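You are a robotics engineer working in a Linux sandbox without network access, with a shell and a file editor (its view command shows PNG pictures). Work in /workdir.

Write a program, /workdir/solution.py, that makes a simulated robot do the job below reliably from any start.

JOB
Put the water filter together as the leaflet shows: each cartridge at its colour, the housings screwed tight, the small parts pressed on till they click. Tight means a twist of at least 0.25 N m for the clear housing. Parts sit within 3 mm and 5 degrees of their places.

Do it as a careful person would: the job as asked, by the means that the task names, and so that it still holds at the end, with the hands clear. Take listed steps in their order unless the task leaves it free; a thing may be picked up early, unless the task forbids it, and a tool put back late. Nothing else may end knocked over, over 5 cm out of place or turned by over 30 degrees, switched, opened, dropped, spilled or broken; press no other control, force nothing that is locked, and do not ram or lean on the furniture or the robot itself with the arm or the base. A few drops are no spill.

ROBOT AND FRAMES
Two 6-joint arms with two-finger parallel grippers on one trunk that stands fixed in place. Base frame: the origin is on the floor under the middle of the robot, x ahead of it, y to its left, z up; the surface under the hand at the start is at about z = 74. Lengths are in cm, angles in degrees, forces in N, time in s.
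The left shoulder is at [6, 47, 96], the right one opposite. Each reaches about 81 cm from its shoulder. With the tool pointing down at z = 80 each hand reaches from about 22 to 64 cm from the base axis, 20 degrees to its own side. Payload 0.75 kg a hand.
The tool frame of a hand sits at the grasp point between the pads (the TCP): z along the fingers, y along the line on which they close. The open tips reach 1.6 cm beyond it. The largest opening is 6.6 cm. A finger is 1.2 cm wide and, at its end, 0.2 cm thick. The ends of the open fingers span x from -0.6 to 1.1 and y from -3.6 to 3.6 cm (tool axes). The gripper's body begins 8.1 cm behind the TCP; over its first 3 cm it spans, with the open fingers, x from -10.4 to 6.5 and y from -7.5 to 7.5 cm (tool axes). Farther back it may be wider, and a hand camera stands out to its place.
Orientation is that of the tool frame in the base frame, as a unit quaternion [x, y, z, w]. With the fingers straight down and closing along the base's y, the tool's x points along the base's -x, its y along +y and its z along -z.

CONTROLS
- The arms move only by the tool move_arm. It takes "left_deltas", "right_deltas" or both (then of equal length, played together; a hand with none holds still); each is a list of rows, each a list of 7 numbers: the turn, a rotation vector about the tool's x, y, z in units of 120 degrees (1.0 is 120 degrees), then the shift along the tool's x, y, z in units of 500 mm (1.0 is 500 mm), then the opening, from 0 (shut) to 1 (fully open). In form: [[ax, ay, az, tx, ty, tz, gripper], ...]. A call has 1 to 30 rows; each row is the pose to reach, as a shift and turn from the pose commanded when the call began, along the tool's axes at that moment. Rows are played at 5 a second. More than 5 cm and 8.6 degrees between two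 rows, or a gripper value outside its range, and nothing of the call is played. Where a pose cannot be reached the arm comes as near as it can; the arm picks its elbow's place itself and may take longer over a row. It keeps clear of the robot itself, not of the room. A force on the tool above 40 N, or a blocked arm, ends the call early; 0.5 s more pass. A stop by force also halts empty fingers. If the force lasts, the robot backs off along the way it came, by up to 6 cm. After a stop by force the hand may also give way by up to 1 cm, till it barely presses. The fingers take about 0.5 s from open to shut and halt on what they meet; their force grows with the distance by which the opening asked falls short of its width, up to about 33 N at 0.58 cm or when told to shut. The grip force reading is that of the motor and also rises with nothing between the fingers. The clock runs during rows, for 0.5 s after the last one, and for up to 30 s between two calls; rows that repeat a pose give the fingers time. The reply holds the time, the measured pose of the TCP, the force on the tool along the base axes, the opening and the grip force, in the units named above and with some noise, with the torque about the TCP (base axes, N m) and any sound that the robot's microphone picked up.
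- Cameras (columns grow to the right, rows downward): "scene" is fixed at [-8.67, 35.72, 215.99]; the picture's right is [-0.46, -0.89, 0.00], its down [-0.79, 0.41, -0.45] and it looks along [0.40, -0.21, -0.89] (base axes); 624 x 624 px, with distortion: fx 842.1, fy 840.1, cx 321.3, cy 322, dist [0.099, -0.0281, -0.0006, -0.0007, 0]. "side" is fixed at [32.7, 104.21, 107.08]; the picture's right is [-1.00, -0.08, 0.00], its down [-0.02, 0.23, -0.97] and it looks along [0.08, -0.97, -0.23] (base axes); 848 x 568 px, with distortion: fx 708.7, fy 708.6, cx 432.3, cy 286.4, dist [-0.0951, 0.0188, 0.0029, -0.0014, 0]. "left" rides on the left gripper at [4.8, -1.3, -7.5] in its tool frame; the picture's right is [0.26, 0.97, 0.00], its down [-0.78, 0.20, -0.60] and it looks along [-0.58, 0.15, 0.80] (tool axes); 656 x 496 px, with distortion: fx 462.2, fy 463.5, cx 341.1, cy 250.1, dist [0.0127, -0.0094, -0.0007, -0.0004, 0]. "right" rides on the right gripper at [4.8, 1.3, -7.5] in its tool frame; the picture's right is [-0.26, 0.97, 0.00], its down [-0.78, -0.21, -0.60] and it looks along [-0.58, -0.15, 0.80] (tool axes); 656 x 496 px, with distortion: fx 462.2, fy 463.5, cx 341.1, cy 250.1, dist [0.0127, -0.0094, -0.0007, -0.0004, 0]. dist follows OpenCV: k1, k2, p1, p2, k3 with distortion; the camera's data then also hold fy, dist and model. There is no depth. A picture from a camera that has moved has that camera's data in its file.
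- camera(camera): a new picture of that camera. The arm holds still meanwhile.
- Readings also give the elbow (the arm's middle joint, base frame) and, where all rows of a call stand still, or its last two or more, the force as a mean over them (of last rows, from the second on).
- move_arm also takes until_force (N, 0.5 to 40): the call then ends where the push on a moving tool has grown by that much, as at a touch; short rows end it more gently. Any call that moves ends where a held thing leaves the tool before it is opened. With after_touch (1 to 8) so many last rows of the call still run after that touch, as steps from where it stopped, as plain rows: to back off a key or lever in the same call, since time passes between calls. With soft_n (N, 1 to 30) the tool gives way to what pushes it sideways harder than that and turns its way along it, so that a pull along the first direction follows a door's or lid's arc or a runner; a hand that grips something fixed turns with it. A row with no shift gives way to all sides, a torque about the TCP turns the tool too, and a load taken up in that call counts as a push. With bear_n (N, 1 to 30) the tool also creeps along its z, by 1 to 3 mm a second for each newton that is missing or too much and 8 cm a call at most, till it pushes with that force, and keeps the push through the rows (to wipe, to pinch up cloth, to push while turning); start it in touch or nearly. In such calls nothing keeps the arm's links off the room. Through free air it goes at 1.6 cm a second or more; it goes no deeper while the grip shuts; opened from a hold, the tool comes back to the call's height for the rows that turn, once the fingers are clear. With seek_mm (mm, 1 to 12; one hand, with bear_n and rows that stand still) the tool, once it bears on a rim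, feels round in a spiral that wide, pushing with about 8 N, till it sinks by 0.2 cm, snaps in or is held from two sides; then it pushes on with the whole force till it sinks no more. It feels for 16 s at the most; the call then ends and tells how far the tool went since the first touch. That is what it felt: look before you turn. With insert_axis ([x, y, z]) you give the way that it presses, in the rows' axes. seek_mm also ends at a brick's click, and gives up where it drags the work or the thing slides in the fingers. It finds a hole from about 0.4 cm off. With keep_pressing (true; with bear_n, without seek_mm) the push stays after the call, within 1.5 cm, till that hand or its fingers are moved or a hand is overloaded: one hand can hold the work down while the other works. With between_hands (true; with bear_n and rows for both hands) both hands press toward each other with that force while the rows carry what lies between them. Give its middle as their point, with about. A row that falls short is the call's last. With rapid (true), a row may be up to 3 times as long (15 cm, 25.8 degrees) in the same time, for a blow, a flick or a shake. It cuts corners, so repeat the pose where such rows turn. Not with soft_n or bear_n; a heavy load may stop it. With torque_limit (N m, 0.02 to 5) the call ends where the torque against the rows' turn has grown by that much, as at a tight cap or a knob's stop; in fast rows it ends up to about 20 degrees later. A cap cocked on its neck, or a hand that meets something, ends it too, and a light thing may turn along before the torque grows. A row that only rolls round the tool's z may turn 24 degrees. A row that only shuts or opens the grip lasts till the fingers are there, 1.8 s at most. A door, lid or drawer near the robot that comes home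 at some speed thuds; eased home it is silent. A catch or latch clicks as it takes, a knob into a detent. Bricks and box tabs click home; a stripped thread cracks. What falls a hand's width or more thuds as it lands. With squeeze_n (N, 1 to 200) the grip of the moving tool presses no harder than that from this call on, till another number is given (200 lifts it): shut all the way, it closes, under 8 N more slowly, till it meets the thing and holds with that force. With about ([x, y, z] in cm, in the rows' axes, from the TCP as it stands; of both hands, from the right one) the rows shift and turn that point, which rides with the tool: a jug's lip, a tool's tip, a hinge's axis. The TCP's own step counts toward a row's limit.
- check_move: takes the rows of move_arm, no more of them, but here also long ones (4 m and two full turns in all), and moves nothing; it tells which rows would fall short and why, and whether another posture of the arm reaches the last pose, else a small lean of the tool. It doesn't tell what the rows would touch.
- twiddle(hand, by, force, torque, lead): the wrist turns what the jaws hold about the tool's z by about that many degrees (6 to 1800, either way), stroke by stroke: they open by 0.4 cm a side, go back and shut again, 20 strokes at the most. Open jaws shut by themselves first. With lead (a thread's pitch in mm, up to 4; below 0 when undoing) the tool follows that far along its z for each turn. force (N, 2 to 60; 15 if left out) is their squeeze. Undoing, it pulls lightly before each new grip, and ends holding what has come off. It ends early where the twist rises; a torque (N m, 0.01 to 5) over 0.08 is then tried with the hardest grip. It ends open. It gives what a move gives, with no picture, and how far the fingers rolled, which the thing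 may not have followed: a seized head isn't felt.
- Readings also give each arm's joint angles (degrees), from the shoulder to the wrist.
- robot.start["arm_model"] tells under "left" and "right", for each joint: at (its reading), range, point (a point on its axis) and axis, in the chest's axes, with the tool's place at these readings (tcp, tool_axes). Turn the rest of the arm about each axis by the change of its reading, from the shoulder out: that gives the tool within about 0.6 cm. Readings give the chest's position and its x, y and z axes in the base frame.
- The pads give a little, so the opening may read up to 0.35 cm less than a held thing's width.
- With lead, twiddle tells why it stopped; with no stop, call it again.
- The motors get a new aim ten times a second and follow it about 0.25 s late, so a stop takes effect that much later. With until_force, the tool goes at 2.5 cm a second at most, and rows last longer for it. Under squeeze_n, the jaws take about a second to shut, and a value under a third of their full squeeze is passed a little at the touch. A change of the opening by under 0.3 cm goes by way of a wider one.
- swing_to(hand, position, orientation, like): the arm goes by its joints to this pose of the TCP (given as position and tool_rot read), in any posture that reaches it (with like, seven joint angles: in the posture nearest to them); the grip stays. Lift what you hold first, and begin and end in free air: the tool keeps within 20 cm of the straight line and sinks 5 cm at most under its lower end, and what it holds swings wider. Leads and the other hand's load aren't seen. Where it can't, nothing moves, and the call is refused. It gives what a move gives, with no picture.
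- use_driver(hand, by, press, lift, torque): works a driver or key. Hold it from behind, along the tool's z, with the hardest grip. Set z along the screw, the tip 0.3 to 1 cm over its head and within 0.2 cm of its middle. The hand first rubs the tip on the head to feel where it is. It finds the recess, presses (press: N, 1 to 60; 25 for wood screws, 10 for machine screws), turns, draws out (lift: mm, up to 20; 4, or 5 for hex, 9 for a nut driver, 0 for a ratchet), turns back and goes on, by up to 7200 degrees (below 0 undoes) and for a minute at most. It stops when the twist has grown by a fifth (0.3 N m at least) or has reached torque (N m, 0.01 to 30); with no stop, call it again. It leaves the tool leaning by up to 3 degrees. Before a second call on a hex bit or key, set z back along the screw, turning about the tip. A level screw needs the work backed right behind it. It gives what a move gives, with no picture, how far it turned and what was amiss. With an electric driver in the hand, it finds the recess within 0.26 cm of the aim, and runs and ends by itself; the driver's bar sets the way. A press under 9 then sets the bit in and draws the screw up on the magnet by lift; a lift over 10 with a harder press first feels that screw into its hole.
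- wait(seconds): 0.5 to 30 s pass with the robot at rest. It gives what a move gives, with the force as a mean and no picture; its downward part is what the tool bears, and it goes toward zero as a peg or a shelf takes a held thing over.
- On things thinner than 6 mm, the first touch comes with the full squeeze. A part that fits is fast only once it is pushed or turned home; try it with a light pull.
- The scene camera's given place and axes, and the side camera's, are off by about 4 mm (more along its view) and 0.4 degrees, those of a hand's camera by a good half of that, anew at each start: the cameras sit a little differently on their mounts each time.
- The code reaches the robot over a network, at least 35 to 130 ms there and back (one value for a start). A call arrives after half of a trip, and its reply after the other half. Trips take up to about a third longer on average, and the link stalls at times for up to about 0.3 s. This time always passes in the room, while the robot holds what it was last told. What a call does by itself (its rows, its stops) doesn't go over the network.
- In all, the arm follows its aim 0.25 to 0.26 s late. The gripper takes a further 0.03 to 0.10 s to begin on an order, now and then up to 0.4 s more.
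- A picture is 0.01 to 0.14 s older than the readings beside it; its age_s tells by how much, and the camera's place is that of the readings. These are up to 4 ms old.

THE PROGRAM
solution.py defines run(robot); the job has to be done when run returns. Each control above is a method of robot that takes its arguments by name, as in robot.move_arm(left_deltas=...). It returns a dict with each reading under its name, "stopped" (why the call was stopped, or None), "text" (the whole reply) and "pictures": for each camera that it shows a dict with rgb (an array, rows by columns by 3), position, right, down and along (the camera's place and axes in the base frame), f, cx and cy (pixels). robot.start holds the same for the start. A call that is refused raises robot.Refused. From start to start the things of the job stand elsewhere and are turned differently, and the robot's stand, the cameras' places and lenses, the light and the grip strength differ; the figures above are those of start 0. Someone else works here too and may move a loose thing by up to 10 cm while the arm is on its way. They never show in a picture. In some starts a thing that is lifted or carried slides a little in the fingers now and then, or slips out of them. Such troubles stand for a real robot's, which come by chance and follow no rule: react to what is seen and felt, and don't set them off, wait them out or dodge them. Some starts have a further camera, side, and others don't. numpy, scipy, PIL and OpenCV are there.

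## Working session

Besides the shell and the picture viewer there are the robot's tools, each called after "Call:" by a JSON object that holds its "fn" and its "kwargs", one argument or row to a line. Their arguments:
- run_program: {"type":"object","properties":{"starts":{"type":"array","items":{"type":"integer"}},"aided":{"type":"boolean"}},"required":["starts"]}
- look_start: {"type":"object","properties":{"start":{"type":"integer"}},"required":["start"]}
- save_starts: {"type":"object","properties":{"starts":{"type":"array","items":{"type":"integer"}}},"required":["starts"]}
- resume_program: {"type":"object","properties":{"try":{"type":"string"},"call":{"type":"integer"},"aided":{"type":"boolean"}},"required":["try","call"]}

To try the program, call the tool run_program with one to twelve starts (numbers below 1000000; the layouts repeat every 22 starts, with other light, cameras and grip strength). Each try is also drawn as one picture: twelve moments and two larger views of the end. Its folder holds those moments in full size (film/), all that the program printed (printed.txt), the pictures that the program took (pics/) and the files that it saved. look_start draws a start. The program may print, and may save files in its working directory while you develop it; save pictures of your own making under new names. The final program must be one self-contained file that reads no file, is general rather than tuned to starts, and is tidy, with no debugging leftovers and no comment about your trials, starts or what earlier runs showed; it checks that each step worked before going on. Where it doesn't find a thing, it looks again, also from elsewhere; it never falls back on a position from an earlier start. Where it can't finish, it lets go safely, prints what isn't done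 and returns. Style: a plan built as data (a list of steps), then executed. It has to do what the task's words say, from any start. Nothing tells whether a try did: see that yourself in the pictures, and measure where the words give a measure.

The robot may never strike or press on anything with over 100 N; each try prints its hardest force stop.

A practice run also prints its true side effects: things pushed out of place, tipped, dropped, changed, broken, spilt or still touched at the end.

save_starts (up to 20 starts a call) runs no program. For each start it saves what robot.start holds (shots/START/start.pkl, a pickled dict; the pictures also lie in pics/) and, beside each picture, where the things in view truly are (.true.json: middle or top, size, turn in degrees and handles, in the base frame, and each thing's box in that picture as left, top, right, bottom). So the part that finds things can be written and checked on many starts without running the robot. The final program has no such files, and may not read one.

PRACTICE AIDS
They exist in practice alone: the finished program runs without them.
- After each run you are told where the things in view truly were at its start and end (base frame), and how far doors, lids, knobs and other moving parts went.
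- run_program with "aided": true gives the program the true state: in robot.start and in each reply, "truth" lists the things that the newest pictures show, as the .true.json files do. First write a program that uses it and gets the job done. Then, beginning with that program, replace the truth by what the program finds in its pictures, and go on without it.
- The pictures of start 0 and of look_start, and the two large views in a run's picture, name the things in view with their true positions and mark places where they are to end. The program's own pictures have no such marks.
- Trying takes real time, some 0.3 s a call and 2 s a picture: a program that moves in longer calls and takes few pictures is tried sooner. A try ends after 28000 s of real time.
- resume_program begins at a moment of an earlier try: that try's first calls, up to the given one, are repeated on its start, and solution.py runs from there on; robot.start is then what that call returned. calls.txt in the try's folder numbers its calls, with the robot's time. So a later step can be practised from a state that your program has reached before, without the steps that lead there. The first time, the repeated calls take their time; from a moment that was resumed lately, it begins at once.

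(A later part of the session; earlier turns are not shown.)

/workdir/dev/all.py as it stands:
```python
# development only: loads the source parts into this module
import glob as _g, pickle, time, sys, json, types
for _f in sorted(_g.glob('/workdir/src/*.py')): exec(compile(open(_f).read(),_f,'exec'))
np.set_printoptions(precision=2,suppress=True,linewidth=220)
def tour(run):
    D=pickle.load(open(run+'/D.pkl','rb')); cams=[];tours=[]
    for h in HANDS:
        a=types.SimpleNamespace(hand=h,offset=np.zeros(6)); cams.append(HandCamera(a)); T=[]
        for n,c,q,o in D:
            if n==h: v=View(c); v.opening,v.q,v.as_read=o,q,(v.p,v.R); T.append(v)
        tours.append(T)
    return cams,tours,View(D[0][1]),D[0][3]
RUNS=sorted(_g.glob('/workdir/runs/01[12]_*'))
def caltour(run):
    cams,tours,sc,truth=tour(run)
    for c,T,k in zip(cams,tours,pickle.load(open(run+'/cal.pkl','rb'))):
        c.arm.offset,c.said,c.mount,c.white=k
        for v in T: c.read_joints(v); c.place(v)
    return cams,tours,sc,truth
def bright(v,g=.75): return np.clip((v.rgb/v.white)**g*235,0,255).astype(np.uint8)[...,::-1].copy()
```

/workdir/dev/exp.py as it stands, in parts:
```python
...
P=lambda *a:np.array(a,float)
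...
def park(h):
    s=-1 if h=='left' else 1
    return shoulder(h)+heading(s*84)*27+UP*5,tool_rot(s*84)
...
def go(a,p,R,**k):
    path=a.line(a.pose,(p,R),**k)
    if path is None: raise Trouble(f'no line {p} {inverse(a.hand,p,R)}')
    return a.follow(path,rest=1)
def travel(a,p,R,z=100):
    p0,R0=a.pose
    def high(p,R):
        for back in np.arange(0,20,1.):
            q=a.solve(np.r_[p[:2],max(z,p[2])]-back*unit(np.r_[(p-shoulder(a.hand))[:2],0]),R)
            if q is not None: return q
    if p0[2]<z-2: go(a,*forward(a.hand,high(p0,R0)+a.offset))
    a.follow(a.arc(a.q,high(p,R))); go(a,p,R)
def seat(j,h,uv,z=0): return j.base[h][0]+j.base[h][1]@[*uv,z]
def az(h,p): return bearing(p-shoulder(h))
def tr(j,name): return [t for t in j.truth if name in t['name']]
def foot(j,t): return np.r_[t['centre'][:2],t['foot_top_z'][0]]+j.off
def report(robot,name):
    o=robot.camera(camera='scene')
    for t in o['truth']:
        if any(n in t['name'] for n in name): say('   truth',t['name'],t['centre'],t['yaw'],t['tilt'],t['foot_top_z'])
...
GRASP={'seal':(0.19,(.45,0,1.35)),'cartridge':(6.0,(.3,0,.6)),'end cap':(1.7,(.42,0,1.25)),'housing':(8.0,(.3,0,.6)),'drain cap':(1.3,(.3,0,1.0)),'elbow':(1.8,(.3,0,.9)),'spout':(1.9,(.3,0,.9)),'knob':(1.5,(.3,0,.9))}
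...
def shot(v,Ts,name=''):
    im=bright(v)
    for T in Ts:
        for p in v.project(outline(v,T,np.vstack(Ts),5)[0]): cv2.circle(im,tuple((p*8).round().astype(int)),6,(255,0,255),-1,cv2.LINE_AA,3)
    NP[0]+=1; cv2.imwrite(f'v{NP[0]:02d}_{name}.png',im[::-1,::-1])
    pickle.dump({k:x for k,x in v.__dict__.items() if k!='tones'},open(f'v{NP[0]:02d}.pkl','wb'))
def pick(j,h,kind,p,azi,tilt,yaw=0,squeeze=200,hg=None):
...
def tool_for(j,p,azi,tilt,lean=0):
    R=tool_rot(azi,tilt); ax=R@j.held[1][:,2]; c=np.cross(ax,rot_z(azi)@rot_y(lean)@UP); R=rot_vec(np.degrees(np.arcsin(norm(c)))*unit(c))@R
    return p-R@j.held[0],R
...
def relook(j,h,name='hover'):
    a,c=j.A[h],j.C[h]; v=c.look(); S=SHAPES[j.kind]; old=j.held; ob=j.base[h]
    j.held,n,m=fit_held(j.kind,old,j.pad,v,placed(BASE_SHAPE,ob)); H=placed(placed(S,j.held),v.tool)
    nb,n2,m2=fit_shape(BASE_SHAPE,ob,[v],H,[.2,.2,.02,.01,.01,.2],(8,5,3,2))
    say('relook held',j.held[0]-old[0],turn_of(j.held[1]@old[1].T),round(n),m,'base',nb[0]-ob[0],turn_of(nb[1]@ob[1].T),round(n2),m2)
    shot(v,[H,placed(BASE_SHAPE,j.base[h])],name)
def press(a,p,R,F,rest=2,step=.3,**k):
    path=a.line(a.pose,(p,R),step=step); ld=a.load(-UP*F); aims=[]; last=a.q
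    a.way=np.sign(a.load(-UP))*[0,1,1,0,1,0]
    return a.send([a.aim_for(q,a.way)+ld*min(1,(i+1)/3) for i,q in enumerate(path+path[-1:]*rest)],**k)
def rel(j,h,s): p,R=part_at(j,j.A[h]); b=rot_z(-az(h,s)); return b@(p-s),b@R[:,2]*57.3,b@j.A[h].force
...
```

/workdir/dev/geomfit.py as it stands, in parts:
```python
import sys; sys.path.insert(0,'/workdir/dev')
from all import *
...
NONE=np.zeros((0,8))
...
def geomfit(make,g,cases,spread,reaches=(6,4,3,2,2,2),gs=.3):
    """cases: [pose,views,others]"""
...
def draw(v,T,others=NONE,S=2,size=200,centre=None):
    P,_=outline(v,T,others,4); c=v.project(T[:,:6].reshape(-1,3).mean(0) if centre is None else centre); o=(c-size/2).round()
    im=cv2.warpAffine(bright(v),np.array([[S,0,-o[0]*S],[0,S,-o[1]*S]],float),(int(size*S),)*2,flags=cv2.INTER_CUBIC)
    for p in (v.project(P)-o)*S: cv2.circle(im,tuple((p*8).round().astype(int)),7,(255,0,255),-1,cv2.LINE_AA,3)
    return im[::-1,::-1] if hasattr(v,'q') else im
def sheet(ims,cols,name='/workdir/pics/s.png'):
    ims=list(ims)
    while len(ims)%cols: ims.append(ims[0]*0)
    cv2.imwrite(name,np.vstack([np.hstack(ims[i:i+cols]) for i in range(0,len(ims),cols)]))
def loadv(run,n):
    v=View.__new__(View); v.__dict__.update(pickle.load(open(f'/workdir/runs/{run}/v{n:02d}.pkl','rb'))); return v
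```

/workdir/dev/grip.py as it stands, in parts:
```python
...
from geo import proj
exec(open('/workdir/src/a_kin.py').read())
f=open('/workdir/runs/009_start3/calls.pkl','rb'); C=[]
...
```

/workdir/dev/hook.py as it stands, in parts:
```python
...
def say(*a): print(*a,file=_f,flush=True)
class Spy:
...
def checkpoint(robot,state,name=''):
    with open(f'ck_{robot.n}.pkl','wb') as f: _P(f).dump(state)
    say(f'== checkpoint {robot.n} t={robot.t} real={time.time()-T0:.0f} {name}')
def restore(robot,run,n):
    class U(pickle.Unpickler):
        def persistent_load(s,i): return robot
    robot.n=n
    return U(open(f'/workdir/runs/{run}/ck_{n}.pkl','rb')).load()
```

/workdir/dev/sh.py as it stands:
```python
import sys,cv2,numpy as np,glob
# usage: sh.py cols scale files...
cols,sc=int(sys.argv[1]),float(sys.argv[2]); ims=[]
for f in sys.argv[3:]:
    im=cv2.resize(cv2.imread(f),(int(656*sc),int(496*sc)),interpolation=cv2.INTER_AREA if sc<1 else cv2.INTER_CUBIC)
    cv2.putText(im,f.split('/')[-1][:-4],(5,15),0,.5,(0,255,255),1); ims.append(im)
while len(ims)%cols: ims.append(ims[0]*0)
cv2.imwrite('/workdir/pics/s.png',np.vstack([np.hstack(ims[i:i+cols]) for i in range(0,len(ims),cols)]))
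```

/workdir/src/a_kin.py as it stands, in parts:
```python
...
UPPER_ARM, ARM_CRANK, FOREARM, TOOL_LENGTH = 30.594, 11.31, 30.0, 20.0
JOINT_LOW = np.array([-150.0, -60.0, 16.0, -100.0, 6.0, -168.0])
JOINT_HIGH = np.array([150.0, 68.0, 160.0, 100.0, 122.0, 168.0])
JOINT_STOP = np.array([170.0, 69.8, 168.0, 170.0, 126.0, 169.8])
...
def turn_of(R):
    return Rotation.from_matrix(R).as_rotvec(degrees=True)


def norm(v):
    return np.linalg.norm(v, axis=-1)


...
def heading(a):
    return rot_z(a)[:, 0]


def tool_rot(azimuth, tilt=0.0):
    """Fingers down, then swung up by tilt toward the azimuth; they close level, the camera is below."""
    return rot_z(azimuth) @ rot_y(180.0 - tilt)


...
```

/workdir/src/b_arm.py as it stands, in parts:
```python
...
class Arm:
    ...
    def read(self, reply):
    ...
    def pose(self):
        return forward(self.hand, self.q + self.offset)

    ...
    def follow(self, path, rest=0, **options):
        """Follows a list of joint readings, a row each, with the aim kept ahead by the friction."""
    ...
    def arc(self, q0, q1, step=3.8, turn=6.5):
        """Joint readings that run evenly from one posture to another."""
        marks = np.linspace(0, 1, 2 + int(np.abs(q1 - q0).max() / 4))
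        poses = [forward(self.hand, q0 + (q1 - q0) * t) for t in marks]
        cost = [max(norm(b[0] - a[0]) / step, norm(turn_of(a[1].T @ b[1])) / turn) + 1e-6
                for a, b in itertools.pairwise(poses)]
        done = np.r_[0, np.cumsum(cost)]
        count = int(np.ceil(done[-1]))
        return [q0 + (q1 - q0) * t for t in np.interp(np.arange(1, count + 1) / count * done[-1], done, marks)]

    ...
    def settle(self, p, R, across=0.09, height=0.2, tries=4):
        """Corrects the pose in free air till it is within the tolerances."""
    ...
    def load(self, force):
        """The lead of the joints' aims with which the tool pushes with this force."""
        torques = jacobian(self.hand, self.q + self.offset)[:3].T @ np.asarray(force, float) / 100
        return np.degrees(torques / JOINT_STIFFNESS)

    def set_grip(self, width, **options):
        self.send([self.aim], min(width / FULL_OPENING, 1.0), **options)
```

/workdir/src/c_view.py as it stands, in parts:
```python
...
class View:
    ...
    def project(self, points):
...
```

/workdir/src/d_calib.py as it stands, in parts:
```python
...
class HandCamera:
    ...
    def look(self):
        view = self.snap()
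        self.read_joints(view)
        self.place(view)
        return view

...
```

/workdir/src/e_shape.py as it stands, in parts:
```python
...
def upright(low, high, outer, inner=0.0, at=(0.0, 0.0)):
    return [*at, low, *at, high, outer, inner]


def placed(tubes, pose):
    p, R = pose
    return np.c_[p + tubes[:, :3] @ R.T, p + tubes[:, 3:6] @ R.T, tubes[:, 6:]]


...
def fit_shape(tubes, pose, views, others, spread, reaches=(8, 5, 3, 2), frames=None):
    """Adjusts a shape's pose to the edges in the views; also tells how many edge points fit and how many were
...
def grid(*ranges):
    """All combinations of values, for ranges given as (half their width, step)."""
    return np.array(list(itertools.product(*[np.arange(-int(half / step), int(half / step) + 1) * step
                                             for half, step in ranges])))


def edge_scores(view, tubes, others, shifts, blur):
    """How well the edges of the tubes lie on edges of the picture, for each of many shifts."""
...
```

```bash
cd /workdir/runs/; d=$(ls | tail -1); echo $d; grep -v "\-18.9, 78" $d/log.txt; cat $d/printed.txt | tail
```

```text
020_start4
grip 45.4 [ 0.05 -0.01  8.3 ] [-2.6  2.3  2.8] [-0.15  0.15  0.  ] 5.49
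0 15 True 15.1 [0.03 0.06 8.28] [ 5.6 -4.4  0.2] [0.43 0.14 0.08] 5.49
0 -15 True -14.9 [0.02 0.08 8.27] [-0.3  0.7  0.6] [ 0.24 -0.19  0.07] 5.49
0 -45 True -44.1 [0.05 0.12 8.23] [-0.6  0.1  0.2] [-0.15 -0.11  0.07] 5.49
   truth clear housing [59.6, 20.6, 83.3] 74.0 0 [78.4, 88.1]
== checkpoint 251 t=292.4 real=169 
grip 45.1 [ 0.1  -0.01  8.46] [-2.7  1.8  5.2] [0.15 0.3  0.08] 5.45
1 15 True 15.0 [0.04 0.04 8.42] [ 4.2 -3.   2.3] [0.53 0.09 0.09] 5.45
1 -15 True -15.1 [0.06 0.11 8.43] [-4.6  2.1  2.4] [ 0.11 -0.31  0.05] 5.45
1 -45 True -44.6 [0.09 0.15 8.4 ] [-2.9  1.9  2.6] [-0.09 -0.24  0.05] 5.45
   truth clear housing [59.7, 20.6, 83.2] -15.0 0 [78.3, 88.0]
== checkpoint 259 t=304.6 real=186 
grip 45.3 [ 0.1  -0.06  8.36] [-7.6  5.1  1.3] [-0.23  0.07 -0.05] 5.45
2 15 True 14.4 [0.   0.01 8.34] [ 5.9 -4.2  0.3] [ 0.68 -0.11  0.05] 5.45
2 -15 True -14.8 [0.06 0.12 8.33] [-4.7  3.2  1.4] [ 0.17 -0.37  0.02] 5.45
2 -45 True -44.4 [0.09 0.19 8.32] [-2.8  1.1  1.6] [-0.1  -0.17  0.06] 5.45
   truth clear housing [59.7, 20.6, 83.1] -105.0 0 [78.3, 88.0]
== checkpoint 267 t=316.8 real=206 
grip 45.1 [ 0.13 -0.12  8.41] [-1.8  0.9  3.8] [0.18 0.31 0.09] 5.42
3 15 True 15.3 [ 0.05 -0.01  8.38] [ 2.  -1.2  2.1] [ 0.4  -0.04  0.05] 5.42
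3 -15 True -14.8 [0.04 0.14 8.37] [-4.4  2.1  2.7] [ 0.25 -0.08  0.03] 5.42
3 -45 True -44.6 [0.09 0.24 8.35] [-2.6  0.5  1.8] [-0.01 -0.2   0.1 ] 5.44
   truth clear housing [59.8, 20.6, 83.0] 165.0 0 [78.2, 87.9]
== checkpoint 275 t=329.1 real=229 
grip 45.2 [ 0.12 -0.12  8.55] [-2.3  0.9  3.5] [-0.14  0.19  0.03] 5.46
4 15 True 15.0 [0.04 0.   8.5 ] [ 2.1 -2.2  2.7] [0.41 0.16 0.07] 5.46
4 -15 True -14.7 [0.04 0.15 8.53] [-4.5  2.4  3.1] [ 0.23 -0.17  0.02] 5.46
4 -45 True -44.3 [0.1  0.28 8.48] [-3.1  2.3  0.7] [-0.19 -0.19  0.05] 5.46
   truth clear housing [59.8, 20.6, 83.0] 75.0 0 [78.1, 87.8]
== checkpoint 283 t=341.2 real=255 
grip 45.0 [ 0.02 -0.26  8.48] [-5.4  4.4  0.6] [-0.15  0.09 -0.07] 5.43
5 15 True 14.9 [-0.12 -0.04  8.44] [ 2.2 -0.7  2.1] [ 0.43 -0.09  0.06] 5.43
5 -15 True -14.7 [-0.1  0.2  8.4] [-7.2  4.6  5.8] [ 0.19 -0.14  0.02] 5.43
5 -45 True -44.7 [0.02 0.4  8.38] [-4.9  2.3  2.2] [ 0.22 -0.12  0.07] 5.43
   truth clear housing [59.8, 20.6, 82.9] -14.0 0 [78.0, 87.7]
== checkpoint 291 t=353.8 real=283 
grip 45.5 [ 0.05 -0.25  8.41] [-5.4  3.5  3.4] [-0.14  0.18  0.03] 5.41
6 15 True 15.0 [-0.08 -0.04  8.37] [ 5.3 -3.2  0.4] [ 0.48 -0.13  0.04] 5.41
6 -15 True -14.4 [-0.07  0.2   8.35] [-5.1  3.1  2. ] [ 0.41 -0.49  0.34] 5.41
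   [298 t=365.4] stopped in row 3 (left hand): the torque grew by the amount asked; the commanded pose is now the measured one
6 -45 False -20.0 [-0.07  0.24  8.32] [-3.4  1.9  6.8] [-0.06  0.19 -0.25] 5.47
   truth clear housing [59.9, 20.5, 82.8] -78.0 0 [78.0, 87.7]
== checkpoint 299 t=365.4 real=307 
1 True -20.0 [-0.11  0.23  8.33] [ 5.1 -2.6 -8. ] [ 0.49 -0.29  0.52] 5.43
2 True -21.1 [-0.18  0.24  8.38] [ 0.6 -0.6 -9.6] [ 0.11 -0.07  0.57] 5.46
   truth filter base [57.0, 8.6, 76.7] -92.0 0 [74.0, 79.4]
   truth clear housing [59.8, 20.5, 82.8] -78.0 0 [78.0, 87.7]
3 True -24.1 [-0.28  0.33  8.4 ] [-3.   0.9 -8.5] [ 0.16 -0.08  0.58] 5.52
4 True -28.4 [-0.42  0.47  8.37] [-7.6  3.3 -4.5] [ 0.04 -0.01  0.35] 5.46
   truth filter base [57.0, 8.6, 76.7] -92.0 0 [74.0, 79.4]
   truth clear housing [59.8, 20.5, 82.8] -78.0 0 [78.0, 87.7]
5 True -31.1 [-0.47  0.61  8.38] [-11.5   5.7  -3. ] [ 0.08 -0.02  0.4 ] 5.44
6 True -33.7 [-0.44  0.75  8.39] [-11.1   6.1  -3.7] [0.08 0.03 0.46] 5.39
   truth filter base [57.1, 8.6, 76.7] -92.0 0 [74.0, 79.4]
   truth clear housing [60.0, 20.5, 82.8] -78.0 0 [78.0, 87.7]
7 True -36.4 [-0.44  0.86  8.39] [-9.7  5.5 -4.5] [ 0.16 -0.05  0.54] 5.41
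8 True -39.2 [-0.4   1.01  8.39] [-9.2  5.5 -4.6] [ 0.21 -0.09  0.58] 5.39
   truth filter base [57.2, 8.6, 76.7] -92.0 0 [74.0, 79.4]
   truth clear housing [60.1, 20.5, 82.8] -79.0 0 [78.0, 87.7]
```

```bash
cd /workdir; cat > solution.py <<'E'
import sys; sys.path.insert(0,'/workdir/dev')
from exp import *
def run(robot):
    robot=Spy(robot); j=restore(robot,'013_start4',37); h='right'; a=j.A[h]
    for kind,name,tilt,paz in (('knob','knob',25,20),('spout','spout',38,40)):
        s=lambda z:seat(j,h,POSTS[kind],z); A=az(h,s(0)); d=heading(A); V=[]
        a.set_grip(6.6)
        for k in (-20,20):
            R=tool_rot(A+k,tilt); travel(a,s(5)-R[:,2]*4,R,z=96 if k<0 else 0); V.append(j.C[h].look())
        nb,n,m=fit_shape(BASE_SHAPE,j.base[h],V,NOTHING,[.2,.2,.1,.01,.01,.3],(8,5,3,2)); say('base',nb[0]+nb[1]@[*POSTS[kind],0]-s(0),n,m); j.base[h]=nb; shot(V[0],[placed(BASE_SHAPE,nb)])
        def at(x,z,lean=0): return tool_for(j,s(z)+d*x,A,tilt,lean)
        t=tr(j,name)[0]
        if kind=='spout': GRASP['spout']=(9,(.3,0,.6))
        pick(j,h,kind,foot(j,t),paz,tilt,yaw=t['yaw'])
        travel(a,*at(0,4),z=102); relook(j,h)
        go(a,*at(0,1.9,0),step=.5); a.settle(*at(0,1.9,0),.05,.15); relook(j,h); checkpoint(robot,j,kind+' hover')
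        for z in (1.2,.8,.4,.1):
            go(a,*at(0,z,0),step=.25); say(z,*rel(j,h,s(0)))
        relook(j,h); report(robot,[name])
        for F in (3,6,10,15,20):
            press(a,*at(0,0,0),F); say(F,*rel(j,h,s(0)))
        relook(j,h); report(robot,[name]); a.follow([a.q]); 
        for z in (.5,1,1.5): go(a,*at(0,z,0),step=.25); say('pull',z,*rel(j,h,s(0)))
        report(robot,[name]); press(a,*at(0,0,0),10); a.follow([a.q])
        a.set_grip(6.6); go(a,a.pose[0]+UP*3-d*6,a.pose[1]); shot(j.C[h].look(),[placed(BASE_SHAPE,j.base[h])],'after')
        report(robot,[name,'base']); travel(a,*park(h)); checkpoint(robot,j,kind)
E
```

```text
(no output)
```

Call:
{"fn": "resume_program", "kwargs": {
  "try": "013_start4",
  "call": 37,
  "aided": true
}}

```text
start 4: the program crashed; ended at 67 s after 17 calls; force stops 0; side effects: none; picture: runs/021_start4/film.png
truly, at the start (base frame, cm): filter base middle [56.7, 8.8, 76.7], turned -90.0 degrees; red seal middle [53.1, 44.0, 75.8], turned 106.0 degrees; sediment cartridge middle [35.6, 40.6, 77.9], turned -68.0 degrees; blue end cap middle [28.2, 1.9, 75.1], turned 3.0 degrees; red seal middle [61.8, 46.5, 75.8], turned 106.0 degrees; carbon cartridge middle [37.8, 28.4, 77.9], turned 161.0 degrees; blue end cap middle [50.3, 32.9, 75.1], turned 22.0 degrees; red seal middle [70.4, 48.9, 75.8], turned 106.0 degrees; mineral cartridge middle [64.2, 33.9, 77.9], turned 169.0 degrees; blue end cap middle [36.4, 15.0, 75.1], turned -70.0 degrees; clear housing middle [46.6, -18.9, 78.8], turned -73.0 degrees; clear housing middle [44.6, -4.4, 78.8], turned -93.0 degrees; clear housing middle [66.9, -18.9, 78.8], turned 70.0 degrees; swan neck spout middle [34.0, -13.9, 81.8],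 turned -127.0 degrees; flow knob middle [31.7, -30.9, 75.2], turned -169.0 degrees; green inlet elbow middle [58.3, -21.7, 75.5], turned 41.0 degrees
truly, at the end (base frame, cm): filter base middle [56.7, 8.8, 76.7], turned -90.0 degrees; red seal middle [53.1, 44.0, 75.8], turned 106.0 degrees; sediment cartridge middle [35.6, 40.6, 77.9], turned -68.0 degrees; blue end cap middle [28.2, 1.9, 75.1], turned 3.0 degrees; red seal middle [61.8, 46.5, 75.8], turned 106.0 degrees; carbon cartridge middle [37.8, 28.4, 77.9], turned 161.0 degrees; blue end cap middle [50.3, 32.9, 75.1], turned 22.0 degrees; red seal middle [70.4, 48.9, 75.8], turned 106.0 degrees; mineral cartridge middle [64.2, 33.9, 77.9], turned 169.0 degrees; blue end cap middle [36.4, 15.0, 75.1], turned -70.0 degrees; clear housing middle [46.6, -18.9, 78.8], turned -73.0 degrees; clear housing middle [44.6, -4.4, 78.8], turned -93.0 degrees; clear housing middle [66.9, -18.9, 78.8], turned 70.0 degrees; swan neck spout middle [34.0, -13.9, 81.8], turned -127.0 degrees; flow knob middle [31.7, -30.9, 75.2], turned -169.0 degrees; green inlet elbow middle [58.3, -21.7, 75.5], turned 41.0 degrees
Traceback (most recent call last):
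  File "solution.py", line 14, in run
    pick(j,h,kind,foot(j,t),paz,tilt,yaw=t['yaw'])
    ~~~~^^^^^^^^^^^^^^^^^^^^^^^^^^^^^^^^^^^^^^^^^^
  File "/workdir/dev/exp.py", line 72, in pick
    go(a,tcp(pose[0]),R,step=.7); say('err',*a.error(tcp(pose[0]),R)); a.settle(tcp(pose[0]),R,.15,.12,2); say('err',*a.error(tcp(pose[0]),R))
    ~~^^^^^^^^^^^^^^^^^^^^^^^^^^
  File "/workdir/dev/exp.py", line 36, in go
    if path is None: raise Trouble(f'no line {p} {inverse(a.hand,p,R)}')
                     ^^^^^^^^^^^^^^^^^^^^^^^^^^^^^^^^^^^^^^^^^^^^^^^^^^^
all.Trouble: no line [ 31.35 -31.06  76.71] [  36.86   14.28  149.19 -136.66   10.29  152.48]
```

```bash
cd /workdir/runs/; d=$(ls | tail -1); echo $d; cat $d/log.txt; cat $d/printed.txt | tail; cd $d; python3 /workdir/dev/sh.py 4 .6 v*.png
```

```text
021_start4
base [-0.04  0.01  0.02] 387.93958 500
fit1 [-0.34  0.24 -0.01] 19.286911 32
fit2 [-0.44  0.23  0.04] 104.87247 174
  File "solution.py", line 14, in run
    pick(j,h,kind,foot(j,t),paz,tilt,yaw=t['yaw'])
    ~~~~^^^^^^^^^^^^^^^^^^^^^^^^^^^^^^^^^^^^^^^^^^
  File "/workdir/dev/exp.py", line 72, in pick
    go(a,tcp(pose[0]),R,step=.7); say('err',*a.error(tcp(pose[0]),R)); a.settle(tcp(pose[0]),R,.15,.12,2); say('err',*a.error(tcp(pose[0]),R))
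    ~~^^^^^^^^^^^^^^^^^^^^^^^^^^
  File "/workdir/dev/exp.py", line 36, in go
    if path is None: raise Trouble(f'no line {p} {inverse(a.hand,p,R)}')
                     ^^^^^^^^^^^^^^^^^^^^^^^^^^^^^^^^^^^^^^^^^^^^^^^^^^^
all.Trouble: no line [ 31.35 -31.06  76.71] [  36.86   14.28  149.19 -136.66   10.29  152.48]
```

View /workdir/pics/s.png

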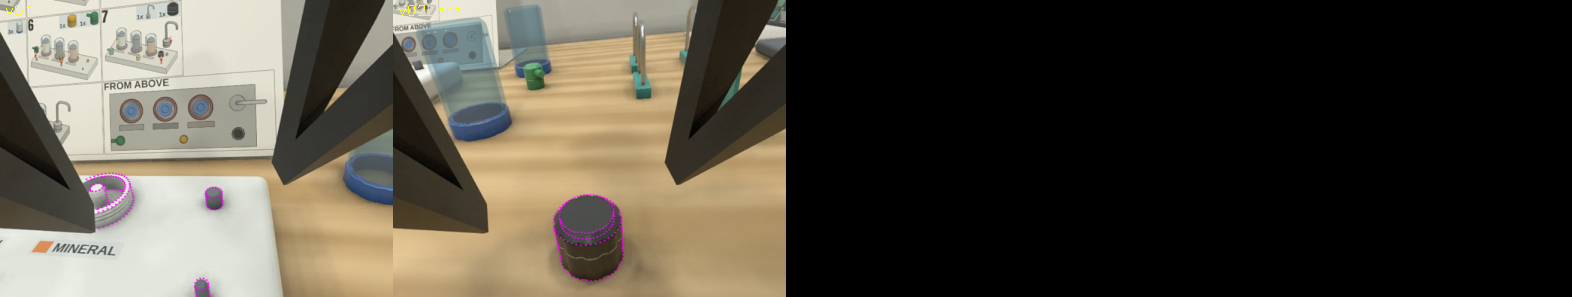

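```bash
cd /workdir; python3 - <<'E'
import pickle
m=pickle.load(open('shots/4/start.pkl','rb'))['arm_model']['left']; print([j['range'] for j in m['joints']] if 'joints' in m else m)
s=open('src/a_kin.py').read()
s=s.replace("[-150.0, -60.0, 16.0, -100.0, 6.0, -168.0]","[-150.0, -60.0, 16.0, -160.0, 8.0, -165.0]").replace("[150.0, 68.0, 160.0, 100.0, 122.0, 168.0]","[150.0, 68.0, 160.0, 160.0, 122.0, 165.0]")
open('src/a_kin.py','w').write(s)
s=open('src/b_arm.py').read()
s=s.replace('''        cost = [max(norm(b[0] - a[0]) / step, norm(turn_of(a[1].T @ b[1])) / turn) + 1e-6
''','''        least = np.abs(q1 - q0).max() / (len(marks) - 1) / (1.8 * turn) + 1e-6
        cost = [max(norm(b[0] - a[0]) / step, norm(turn_of(a[1].T @ b[1])) / turn, least)
''')
open('src/b_arm.py','w').write(s)
E
sed -i "s/('knob','knob',25,20)/('knob','knob',25,-20)/" solution.py
```

```text
{'at': [36.5, 10.48, 0.0, 79.87, 0.1, 90.64, 36.29], 'range': [[-175.0, 175.0], [-104.0, 70.0], [0.0, 0.0], [2.0, 178.0], [-175.0, 175.0], [-105.0, 126.0], [-175.0, 175.0]], 'point': [[6.0, 47.0, -4.8], [6.0, 47.0, 0.0], [6.0, 47.0, 0.0], [15.09, 40.27, 28.42], [31.17, 28.37, 28.29], [39.21, 22.43, 28.23], [39.05, 22.52, 17.76]], 'axis': [[0.0, 0.0, -1.0], [0.5948, 0.8039, 0.0], [0.0, 0.0, 0.0], [0.5948, 0.8039, 0.0], [-0.8038, 0.5948, 0.0061], [0.5948, 0.8039, -0.0018], [0.0149, -0.0088, 0.9999]], 'slides': [False, False, False, False, False, False, False], 'tcp': [38.92, 22.6, 8.26], 'tool_axes': [[-0.9999, 0.0028, 0.0142], [0.0029, 1.0, 0.0088], [-0.0141, 0.0088, -0.9999]]}
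```

Call:
{"fn": "resume_program", "kwargs": {
  "try": "013_start4",
  "call": 37,
  "aided": true
}}

```text
start 4: the program crashed; ended at 135 s after 77 calls; force stops 0; side effects: none; picture: runs/022_start4/film.png
truly, at the start (base frame, cm): filter base middle [56.7, 8.8, 76.7], turned -90.0 degrees; red seal middle [53.1, 44.0, 75.8], turned 106.0 degrees; sediment cartridge middle [35.6, 40.6, 77.9], turned -68.0 degrees; blue end cap middle [28.2, 1.9, 75.1], turned 3.0 degrees; red seal middle [61.8, 46.5, 75.8], turned 106.0 degrees; carbon cartridge middle [37.8, 28.4, 77.9], turned 161.0 degrees; blue end cap middle [50.3, 32.9, 75.1], turned 22.0 degrees; red seal middle [70.4, 48.9, 75.8], turned 106.0 degrees; mineral cartridge middle [64.2, 33.9, 77.9], turned 169.0 degrees; blue end cap middle [36.4, 15.0, 75.1], turned -70.0 degrees; clear housing middle [46.6, -18.9, 78.8], turned -73.0 degrees; clear housing middle [44.6, -4.4, 78.8], turned -93.0 degrees; clear housing middle [66.9, -18.9, 78.8], turned 70.0 degrees; swan neck spout middle [34.0, -13.9, 81.8], turned -127.0 degrees; flow knob middle [31.7, -30.9, 75.2], turned -169.0 degrees; green inlet elbow middle [58.3, -21.7, 75.5], turned 41.0 degrees
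truly, at the end (base frame, cm): filter base middle [56.7, 8.8, 76.7], turned -90.0 degrees; red seal middle [53.1, 44.0, 75.8], turned 106.0 degrees; sediment cartridge middle [35.6, 40.6, 77.9], turned -68.0 degrees; blue end cap middle [28.2, 1.9, 75.1], turned 3.0 degrees; red seal middle [61.8, 46.5, 75.8], turned 106.0 degrees; carbon cartridge middle [37.8, 28.4, 77.9], turned 161.0 degrees; blue end cap middle [50.3, 32.9, 75.1], turned 22.0 degrees; red seal middle [70.4, 48.9, 75.8], turned 106.0 degrees; mineral cartridge middle [64.2, 33.9, 77.9], turned 169.0 degrees; blue end cap middle [36.4, 15.0, 75.1], turned -70.0 degrees; clear housing middle [46.6, -18.9, 78.8], turned -73.0 degrees; clear housing middle [43.0, -4.2, 78.8], turned -94.0 degrees; clear housing middle [66.9, -18.9, 78.8], turned 70.0 degrees; swan neck spout middle [34.0, -13.9, 81.8], turned -127.0 degrees; flow knob middle [52.6, -4.6, 79.0], turned -110.0 degrees; green inlet elbow middle [58.3, -21.7, 75.5], turned 41.0 degrees
Traceback (most recent call last):
  File "solution.py", line 14, in run
    pick(j,h,kind,foot(j,t),paz,tilt,yaw=t['yaw'])
    ~~~~^^^^^^^^^^^^^^^^^^^^^^^^^^^^^^^^^^^^^^^^^^
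  File "/workdir/dev/exp.py", line 72, in pick
    go(a,tcp(pose[0]),R,step=.7); say('err',*a.error(tcp(pose[0]),R)); a.settle(tcp(pose[0]),R,.15,.12,2); say('err',*a.error(tcp(pose[0]),R))
    ~~^^^^^^^^^^^^^^^^^^^^^^^^^^
  File "/workdir/dev/exp.py", line 36, in go
    if path is None: raise Trouble(f'no line {p} {inverse(a.hand,p,R)}')
                     ^^^^^^^^^^^^^^^^^^^^^^^^^^^^^^^^^^^^^^^^^^^^^^^^^^^
all.Trouble: no line [ 33.86 -14.35  83.93] [ 53.3   13.64 129.64 -93.63   8.16 104.22]
```

```bash
cd /workdir/runs/; d=$(ls | tail -1); echo $d; cat $d/log.txt; cat $d/printed.txt | tail -3; cd $d; python3 /workdir/dev/sh.py 4 .6 v*.png
```

```text
022_start4
base [-0.04  0.01  0.02] 387.93958 500
fit1 [-0.31  0.28 -0.02] 30.771786 41
fit2 [-0.38  0.32  0.04] 113.65866 178
err [0.22 0.17 0.08] [ 0.19  0.15 -0.12]
err [-0.12  0.02 -0.03] [-0.22 -0.2   0.24]
opening 2.85 [ 0.2  1.1 -0.6] [-0.16 -0.13 -0.03] [-0.45 -0.18 -0.14]
held [1.09 0.02 2.29] [0.05 0.02 0.04] [-0.29  1.76  0.13] 55.53097 118 2.85
relook held [-0.01  0.   -0.02] [ 0.11 -2.19 -0.06] 67 115 base [-0.04 -0.02  0.  ] [-0.   -0.   -0.03] 57 84
relook held [-0.01  0.    0.01] [-0.1  -0.25  0.04] 58 115 base [-0.04  0.01  0.01] [-0.   -0.   -0.02] 68 90
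== checkpoint 69 t=85.1 real=51 knob hover
1.2 [-0.03 -0.04  1.26] [-0.03  0.07 57.3 ] [-5.07  0.8   0.3 ]
0.8 [-0.11  0.    0.89] [ 0.29  0.15 57.3 ] [-3.08  0.62  0.4 ]
0.4 [-0.02  0.03  0.74] [-0.04 -0.1  57.3 ] [-1.57  0.2   4.  ]
0.1 [0.01 0.02 0.73] [-0.12 -0.18 57.3 ] [-6.86 -0.14  8.9 ]
relook held [ 0.03 -0.   -0.02] [ 0.08  0.91 -0.04] 59 116 base [-0.04  0.03 -0.  ] [ 0. -0. -0.] 55 78
   truth flow knob [52.7, -4.6, 79.5] -106.0 2 [78.2, 80.8]
3 [0.   0.01 0.72] [ 0.06 -0.71 57.3 ] [-4.82  0.03 15.5 ]
6 [-0.03  0.02  0.71] [ 0.   -0.93 57.29] [-0.15  0.13 15.9 ]
10 [-0.12  0.02  0.68] [ 0.24 -1.14 57.29] [ 5.25 -0.29 18.4 ]
15 [-0.15  0.01  0.66] [ 0.28 -1.22 57.29] [ 6.47 -0.44 20.5 ]
20 [-0.18  0.02  0.63] [ 0.48 -1.42 57.28] [11.04 -1.2  25.1 ]
relook held [-0.01 -0.    0.01] [-0.04 -0.44  0.02] 62 116 base [-0.04  0.   -0.  ] [ 0. -0. -0.] 46 67
   truth flow knob [52.6, -4.7, 79.4] -108.0 2 [78.1, 80.7]
pull 0.5 [-0.07  0.06  0.78] [-0.15 -0.25 57.3 ] [-5.63 -0.58  2.2 ]
pull 1 [-0.08  0.08  0.97] [ 0.2  -0.01 57.3 ] [-4.82  0.03  0.4 ]
pull 1.5 [0.08 0.05 1.72] [-0.24 -0.   57.3 ] [ 4.1   0.07 -1.9 ]
   truth flow knob [52.8, -4.5, 80.5] -106.0 1 [79.2, 81.8]
   truth filter base [56.7, 8.8, 76.7] -90.0 0 [74.0, 79.4]
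   truth flow knob [52.6, -4.6, 79.0] -110.0 0 [77.7, 80.2]
== checkpoint 96 t=114.1 real=96 knob
base [-0.01  0.03 -0.01] 112.374344 205
fit1 [-0.11 -0.07  0.01] 45.92119 137
fit2 [-0.22 -0.01  0.05] 130.81007 456
    if path is None: raise Trouble(f'no line {p} {inverse(a.hand,p,R)}')
                     ^^^^^^^^^^^^^^^^^^^^^^^^^^^^^^^^^^^^^^^^^^^^^^^^^^^
all.Trouble: no line [ 33.86 -14.35  83.93] [ 53.3   13.64 129.64 -93.63   8.16 104.22]
```

View /workdir/pics/s.png

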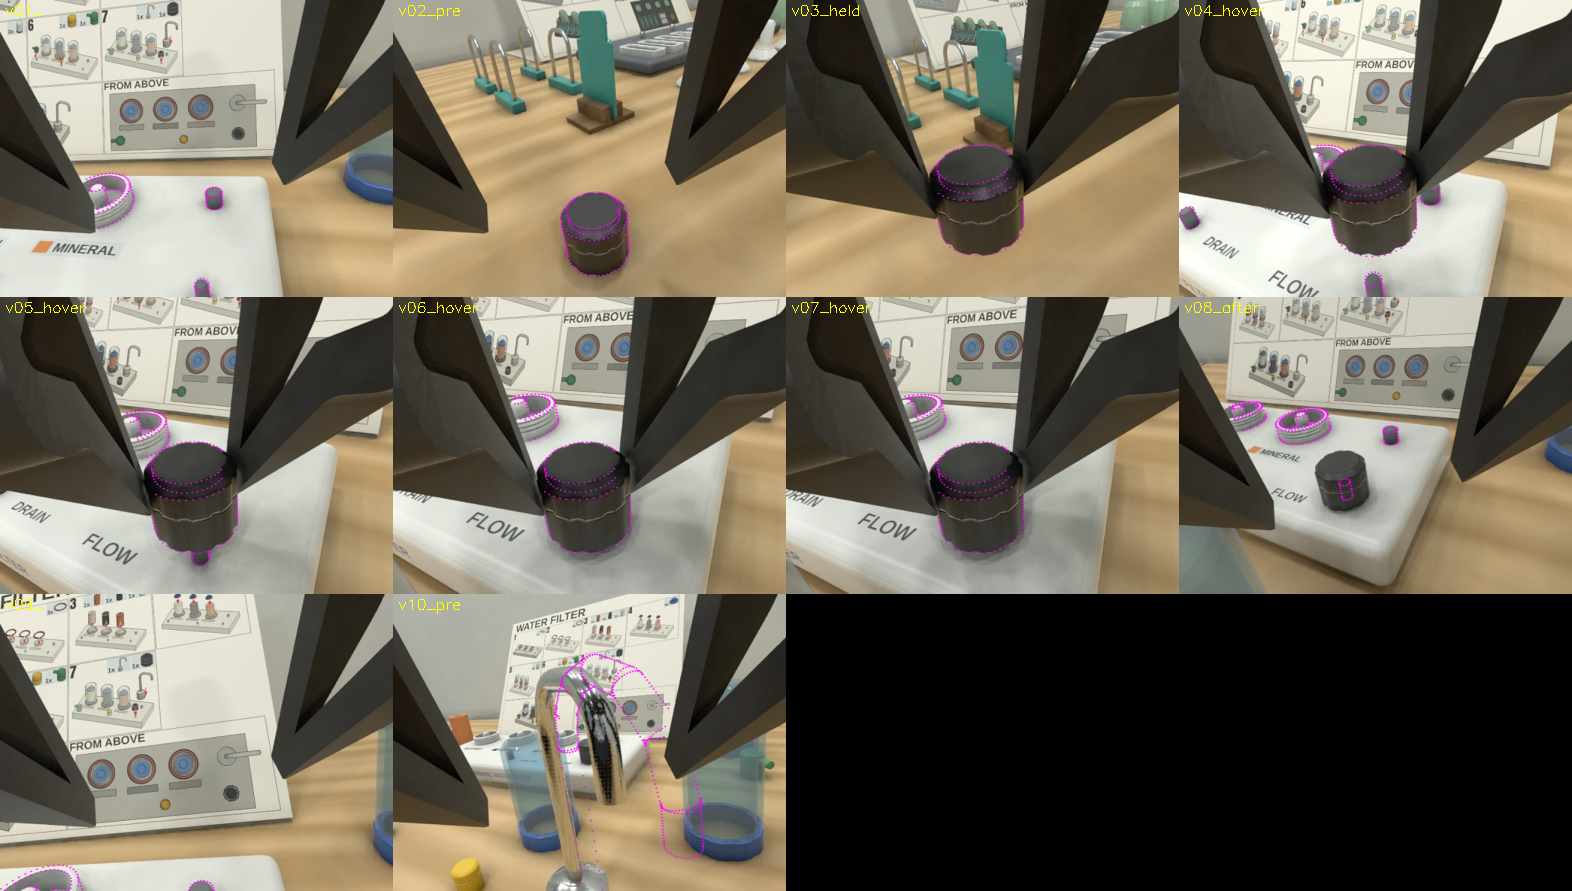

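```bash
cd /workdir; cat > solution.py <<'E'
import sys; sys.path.insert(0,'/workdir/dev')
from exp import *
def run(robot):
    robot=Spy(robot); j=restore(robot,'022_start4',96); h='right'; a=j.A[h]; kind='knob'; tilt=25
    s=lambda z:seat(j,h,POSTS[kind],z); A=az(h,s(0)); R=tool_rot(A-15,tilt)
    tip=lambda z:(s(z)-R@P(.6,0,1.64),R)
    a.set_grip(0); travel(a,*tip(4),z=98); a.settle(*tip(4)); go(a,*tip(2.5),step=.3)
    for F in (3,6,10,15,20,25,30):
        press(a,*tip(2.5),F); p,R2=a.pose; say(F,p+R2@P(.6,0,1.64)-s(0),a.force,[k for k in robot.last if not k.startswith(('left','right','chest'))]); 
        if F in (6,15,30): report(robot,['knob'])
    a.follow([a.q]); go(a,*tip(6)); a.set_grip(6.6)
    go(a,s(1.5)-R@P(.3,0,.9),R,step=.7); a.set_grip(0); p=a.pose[0]
    for z in (.5,1,1.5,2.5): go(a,p+UP*z,R,step=.25); say('pull',z,a.pose[0]-p,a.force)
    report(robot,['knob','base'])
E
```

```text
(no output)
```

Call:
{"fn": "resume_program", "kwargs": {
  "try": "022_start4",
  "call": 96,
  "aided": true
}}

```text
start 4: the program ran to its end; ended at 145 s after 25 calls; force stops 0; side effects: filter knob is still touched; picture: runs/023_start4/film.png
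truly, at the start (base frame, cm): filter base middle [56.7, 8.8, 76.7], turned -90.0 degrees; red seal middle [53.1, 44.0, 75.8], turned 106.0 degrees; sediment cartridge middle [35.6, 40.6, 77.9], turned -68.0 degrees; blue end cap middle [28.2, 1.9, 75.1], turned 3.0 degrees; red seal middle [61.8, 46.5, 75.8], turned 106.0 degrees; carbon cartridge middle [37.8, 28.4, 77.9], turned 161.0 degrees; blue end cap middle [50.3, 32.9, 75.1], turned 22.0 degrees; red seal middle [70.4, 48.9, 75.8], turned 106.0 degrees; mineral cartridge middle [64.2, 33.9, 77.9], turned 169.0 degrees; blue end cap middle [36.4, 15.0, 75.1], turned -70.0 degrees; clear housing middle [46.6, -18.9, 78.8], turned -73.0 degrees; clear housing middle [44.6, -4.4, 78.8], turned -93.0 degrees; clear housing middle [66.9, -18.9, 78.8], turned 70.0 degrees; swan neck spout middle [34.0, -13.9, 81.8], turned -127.0 degrees; flow knob middle [31.7, -30.9, 75.2], turned -169.0 degrees; green inlet elbow middle [58.3, -21.7, 75.5], turned 41.0 degrees
truly, at the end (base frame, cm): filter base middle [56.7, 8.8, 76.7], turned -91.0 degrees; red seal middle [53.1, 44.0, 75.8], turned 106.0 degrees; sediment cartridge middle [35.6, 40.6, 77.9], turned -68.0 degrees; blue end cap middle [28.2, 1.9, 75.1], turned 3.0 degrees; red seal middle [61.8, 46.5, 75.8], turned 106.0 degrees; carbon cartridge middle [37.8, 28.4, 77.9], turned 161.0 degrees; blue end cap middle [50.3, 32.9, 75.1], turned 22.0 degrees; red seal middle [70.4, 48.9, 75.8], turned 106.0 degrees; mineral cartridge middle [64.2, 33.9, 77.9], turned 169.0 degrees; blue end cap middle [36.4, 15.0, 75.1], turned -70.0 degrees; clear housing middle [46.6, -18.9, 78.8], turned -73.0 degrees; clear housing middle [43.0, -4.4, 78.8], turned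 -96.0 degrees; clear housing middle [66.9, -18.9, 78.8], turned 70.0 degrees; swan neck spout middle [34.0, -13.9, 81.8], turned -127.0 degrees; flow knob middle [52.7, -4.7, 81.5], turned -105.0 degrees; green inlet elbow middle [58.3, -21.7, 75.5], turned 41.0 degrees
```

```bash
cd /workdir/runs/; d=$(ls | tail -1); echo $d; cat $d/log.txt; cat $d/printed.txt | tail -3
```

```text
023_start4
3 [-0.04 -0.05  2.61] [-2.2 -1.5  8.2] ['stopped', 'text', 'time_s', 'truth', 'pictures']
   [103 t=125.9] heard: snap
6 [-0.02 -0.08  2.54] [ 0.1 -0.8  9.4] ['stopped', 'text', 'time_s', 'heard', 'truth', 'pictures']
   truth flow knob [52.6, -4.7, 78.9] -105.0 1 [77.6, 80.1]
10 [-0.01 -0.09  2.53] [ 6.3  4.1 13.5] ['stopped', 'text', 'time_s', 'truth', 'pictures']
15 [-0.04 -0.11  2.51] [ 8.   4.8 19.5] ['stopped', 'text', 'time_s', 'truth', 'pictures']
   truth flow knob [52.6, -4.7, 78.9] -105.0 1 [77.6, 80.1]
20 [-0.05 -0.1   2.52] [12.8  8.3 24.6] ['stopped', 'text', 'time_s', 'truth', 'pictures']
25 [-0.08 -0.12  2.5 ] [13.7 10.4 28.3] ['stopped', 'text', 'time_s', 'truth', 'pictures']
30 [-0.28 -0.3   2.49] [ 7.8  4.9 31.1] ['stopped', 'text', 'time_s', 'truth', 'pictures']
   truth flow knob [52.6, -4.7, 78.9] -105.0 1 [77.6, 80.1]
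pull 0.5 [-0.1   0.01  0.01] [ 8.7  7.5 -9.6]
   [118 t=141.5] heard: pop
pull 1 [-0.1   0.04  0.91] [ 2.4  3.2 -1.9]
pull 1.5 [-0.11 -0.05  1.28] [ 0.  -0.8 -2.7]
pull 2.5 [0.05 0.   2.61] [ 2.5  1.6 -2.4]
   truth filter base [56.7, 8.8, 76.7] -91.0 0 [74.0, 79.4]
   truth flow knob [52.7, -4.7, 81.5] -105.0 1 [80.2, 82.7]
```

```bash
cd /workdir; cat > dev/t.py <<'E'
from geomfit import *
from scipy.optimize import least_squares
# housing geometry from close-ups: outer shell, inner shell, collar; no hiding by the shells
import all as A
h0=A.hidden
def hid(points,eye,tubes,skin=.02):
    k=(tubes[:,5]-tubes[:,2])<3
    return h0(points,eye,tubes[k],skin) if k.any() else np.zeros(len(points),bool)
A.hidden=hid
make=lambda g:[upright(0,g[0],g[1],g[2]),upright(g[0],g[3],g[4]),upright(g[0],g[5],g[6])]
g=[1.42,2.87,2.44,9.5,2.8,9.4,2.5]
v=loadv('018_start4',8); v2=loadv('018_start4',9)
cases=[]
for r in RUNS[:6]:
    cams,tours,sc,truth=caltour(r)
    for t in truth:
        if 'housing' in t['name']:
            p=np.r_[t['centre'][:2],74.]; V=[w for w in tours[1] if norm(w.p-p)<38 and np.all(np.abs(w.project(p+[0,0,4])-w.centre)<[300,220])]
            if len(V)<2: continue
            G=grid((.9,.15),(.9,.15),(.6,.15)); T=np.array(make(g)); sc=sum(edge_scores(w,placed(T,(p,np.eye(3))),NONE,G,1.5) for w in V)
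            pose,a,n=fit_shape(T,(p+G[sc.argmax()],np.eye(3)),V,NONE,[.2,.2,.2,.01,.01,.01],(3,2)); print(len(V),pose[0]-p,round(a),n); cases.append([pose,V,NONE])
g,q=geomfit(make,g,cases,[.2,.2,.2,.001,.001,.001],(3,2,2,2)); print(g.round(2),q)
c=max(cases,key=lambda c:-min(norm(w.p-c[0][0]) for w in c[1])); w=min(c[1],key=lambda w:norm(w.p-c[0][0]))
T=np.array(make(g)); p=np.array([44.6,-4.4,74.1]); G=grid((.9,.1),(.9,.1),(.4,.1)); sc=edge_scores(v,placed(T,(p,np.eye(3))),NONE,G,2.5)
pose,a,n=fit_shape(T,(p+G[sc.argmax()],np.eye(3)),[v],NONE,[.2,.2,.2,.01,.01,.01],(5,3,2)); print(pose[0],a,n)
sheet([draw(w,placed(T,c[0]),size=250,S=3),draw(v,placed(T,pose),size=375,S=2,centre=pose[0]+UP*8)],2)
E
cd dev; python3 t.py
```

```text
2 [-0.18 -0.17 -0.1 ] 190 469
[1.55 2.87 2.37 9.47 2.78 9.71 2.38] {'0ob': (27, 0.81), '0os': (13, 1.0), '0ot': (74, 0.64), '0ib': (36, 0.26), '0it': (67, 0.85), '1ob': (75, 0.4), '1os': (47, 0.92), '1ot': (48, 0.12), '2ob': (71, 0.86), '2os': (48, 0.5), '2ot': (48, 0.33)}
[44.72 -4.68 74.1 ] 70.92759 198
```

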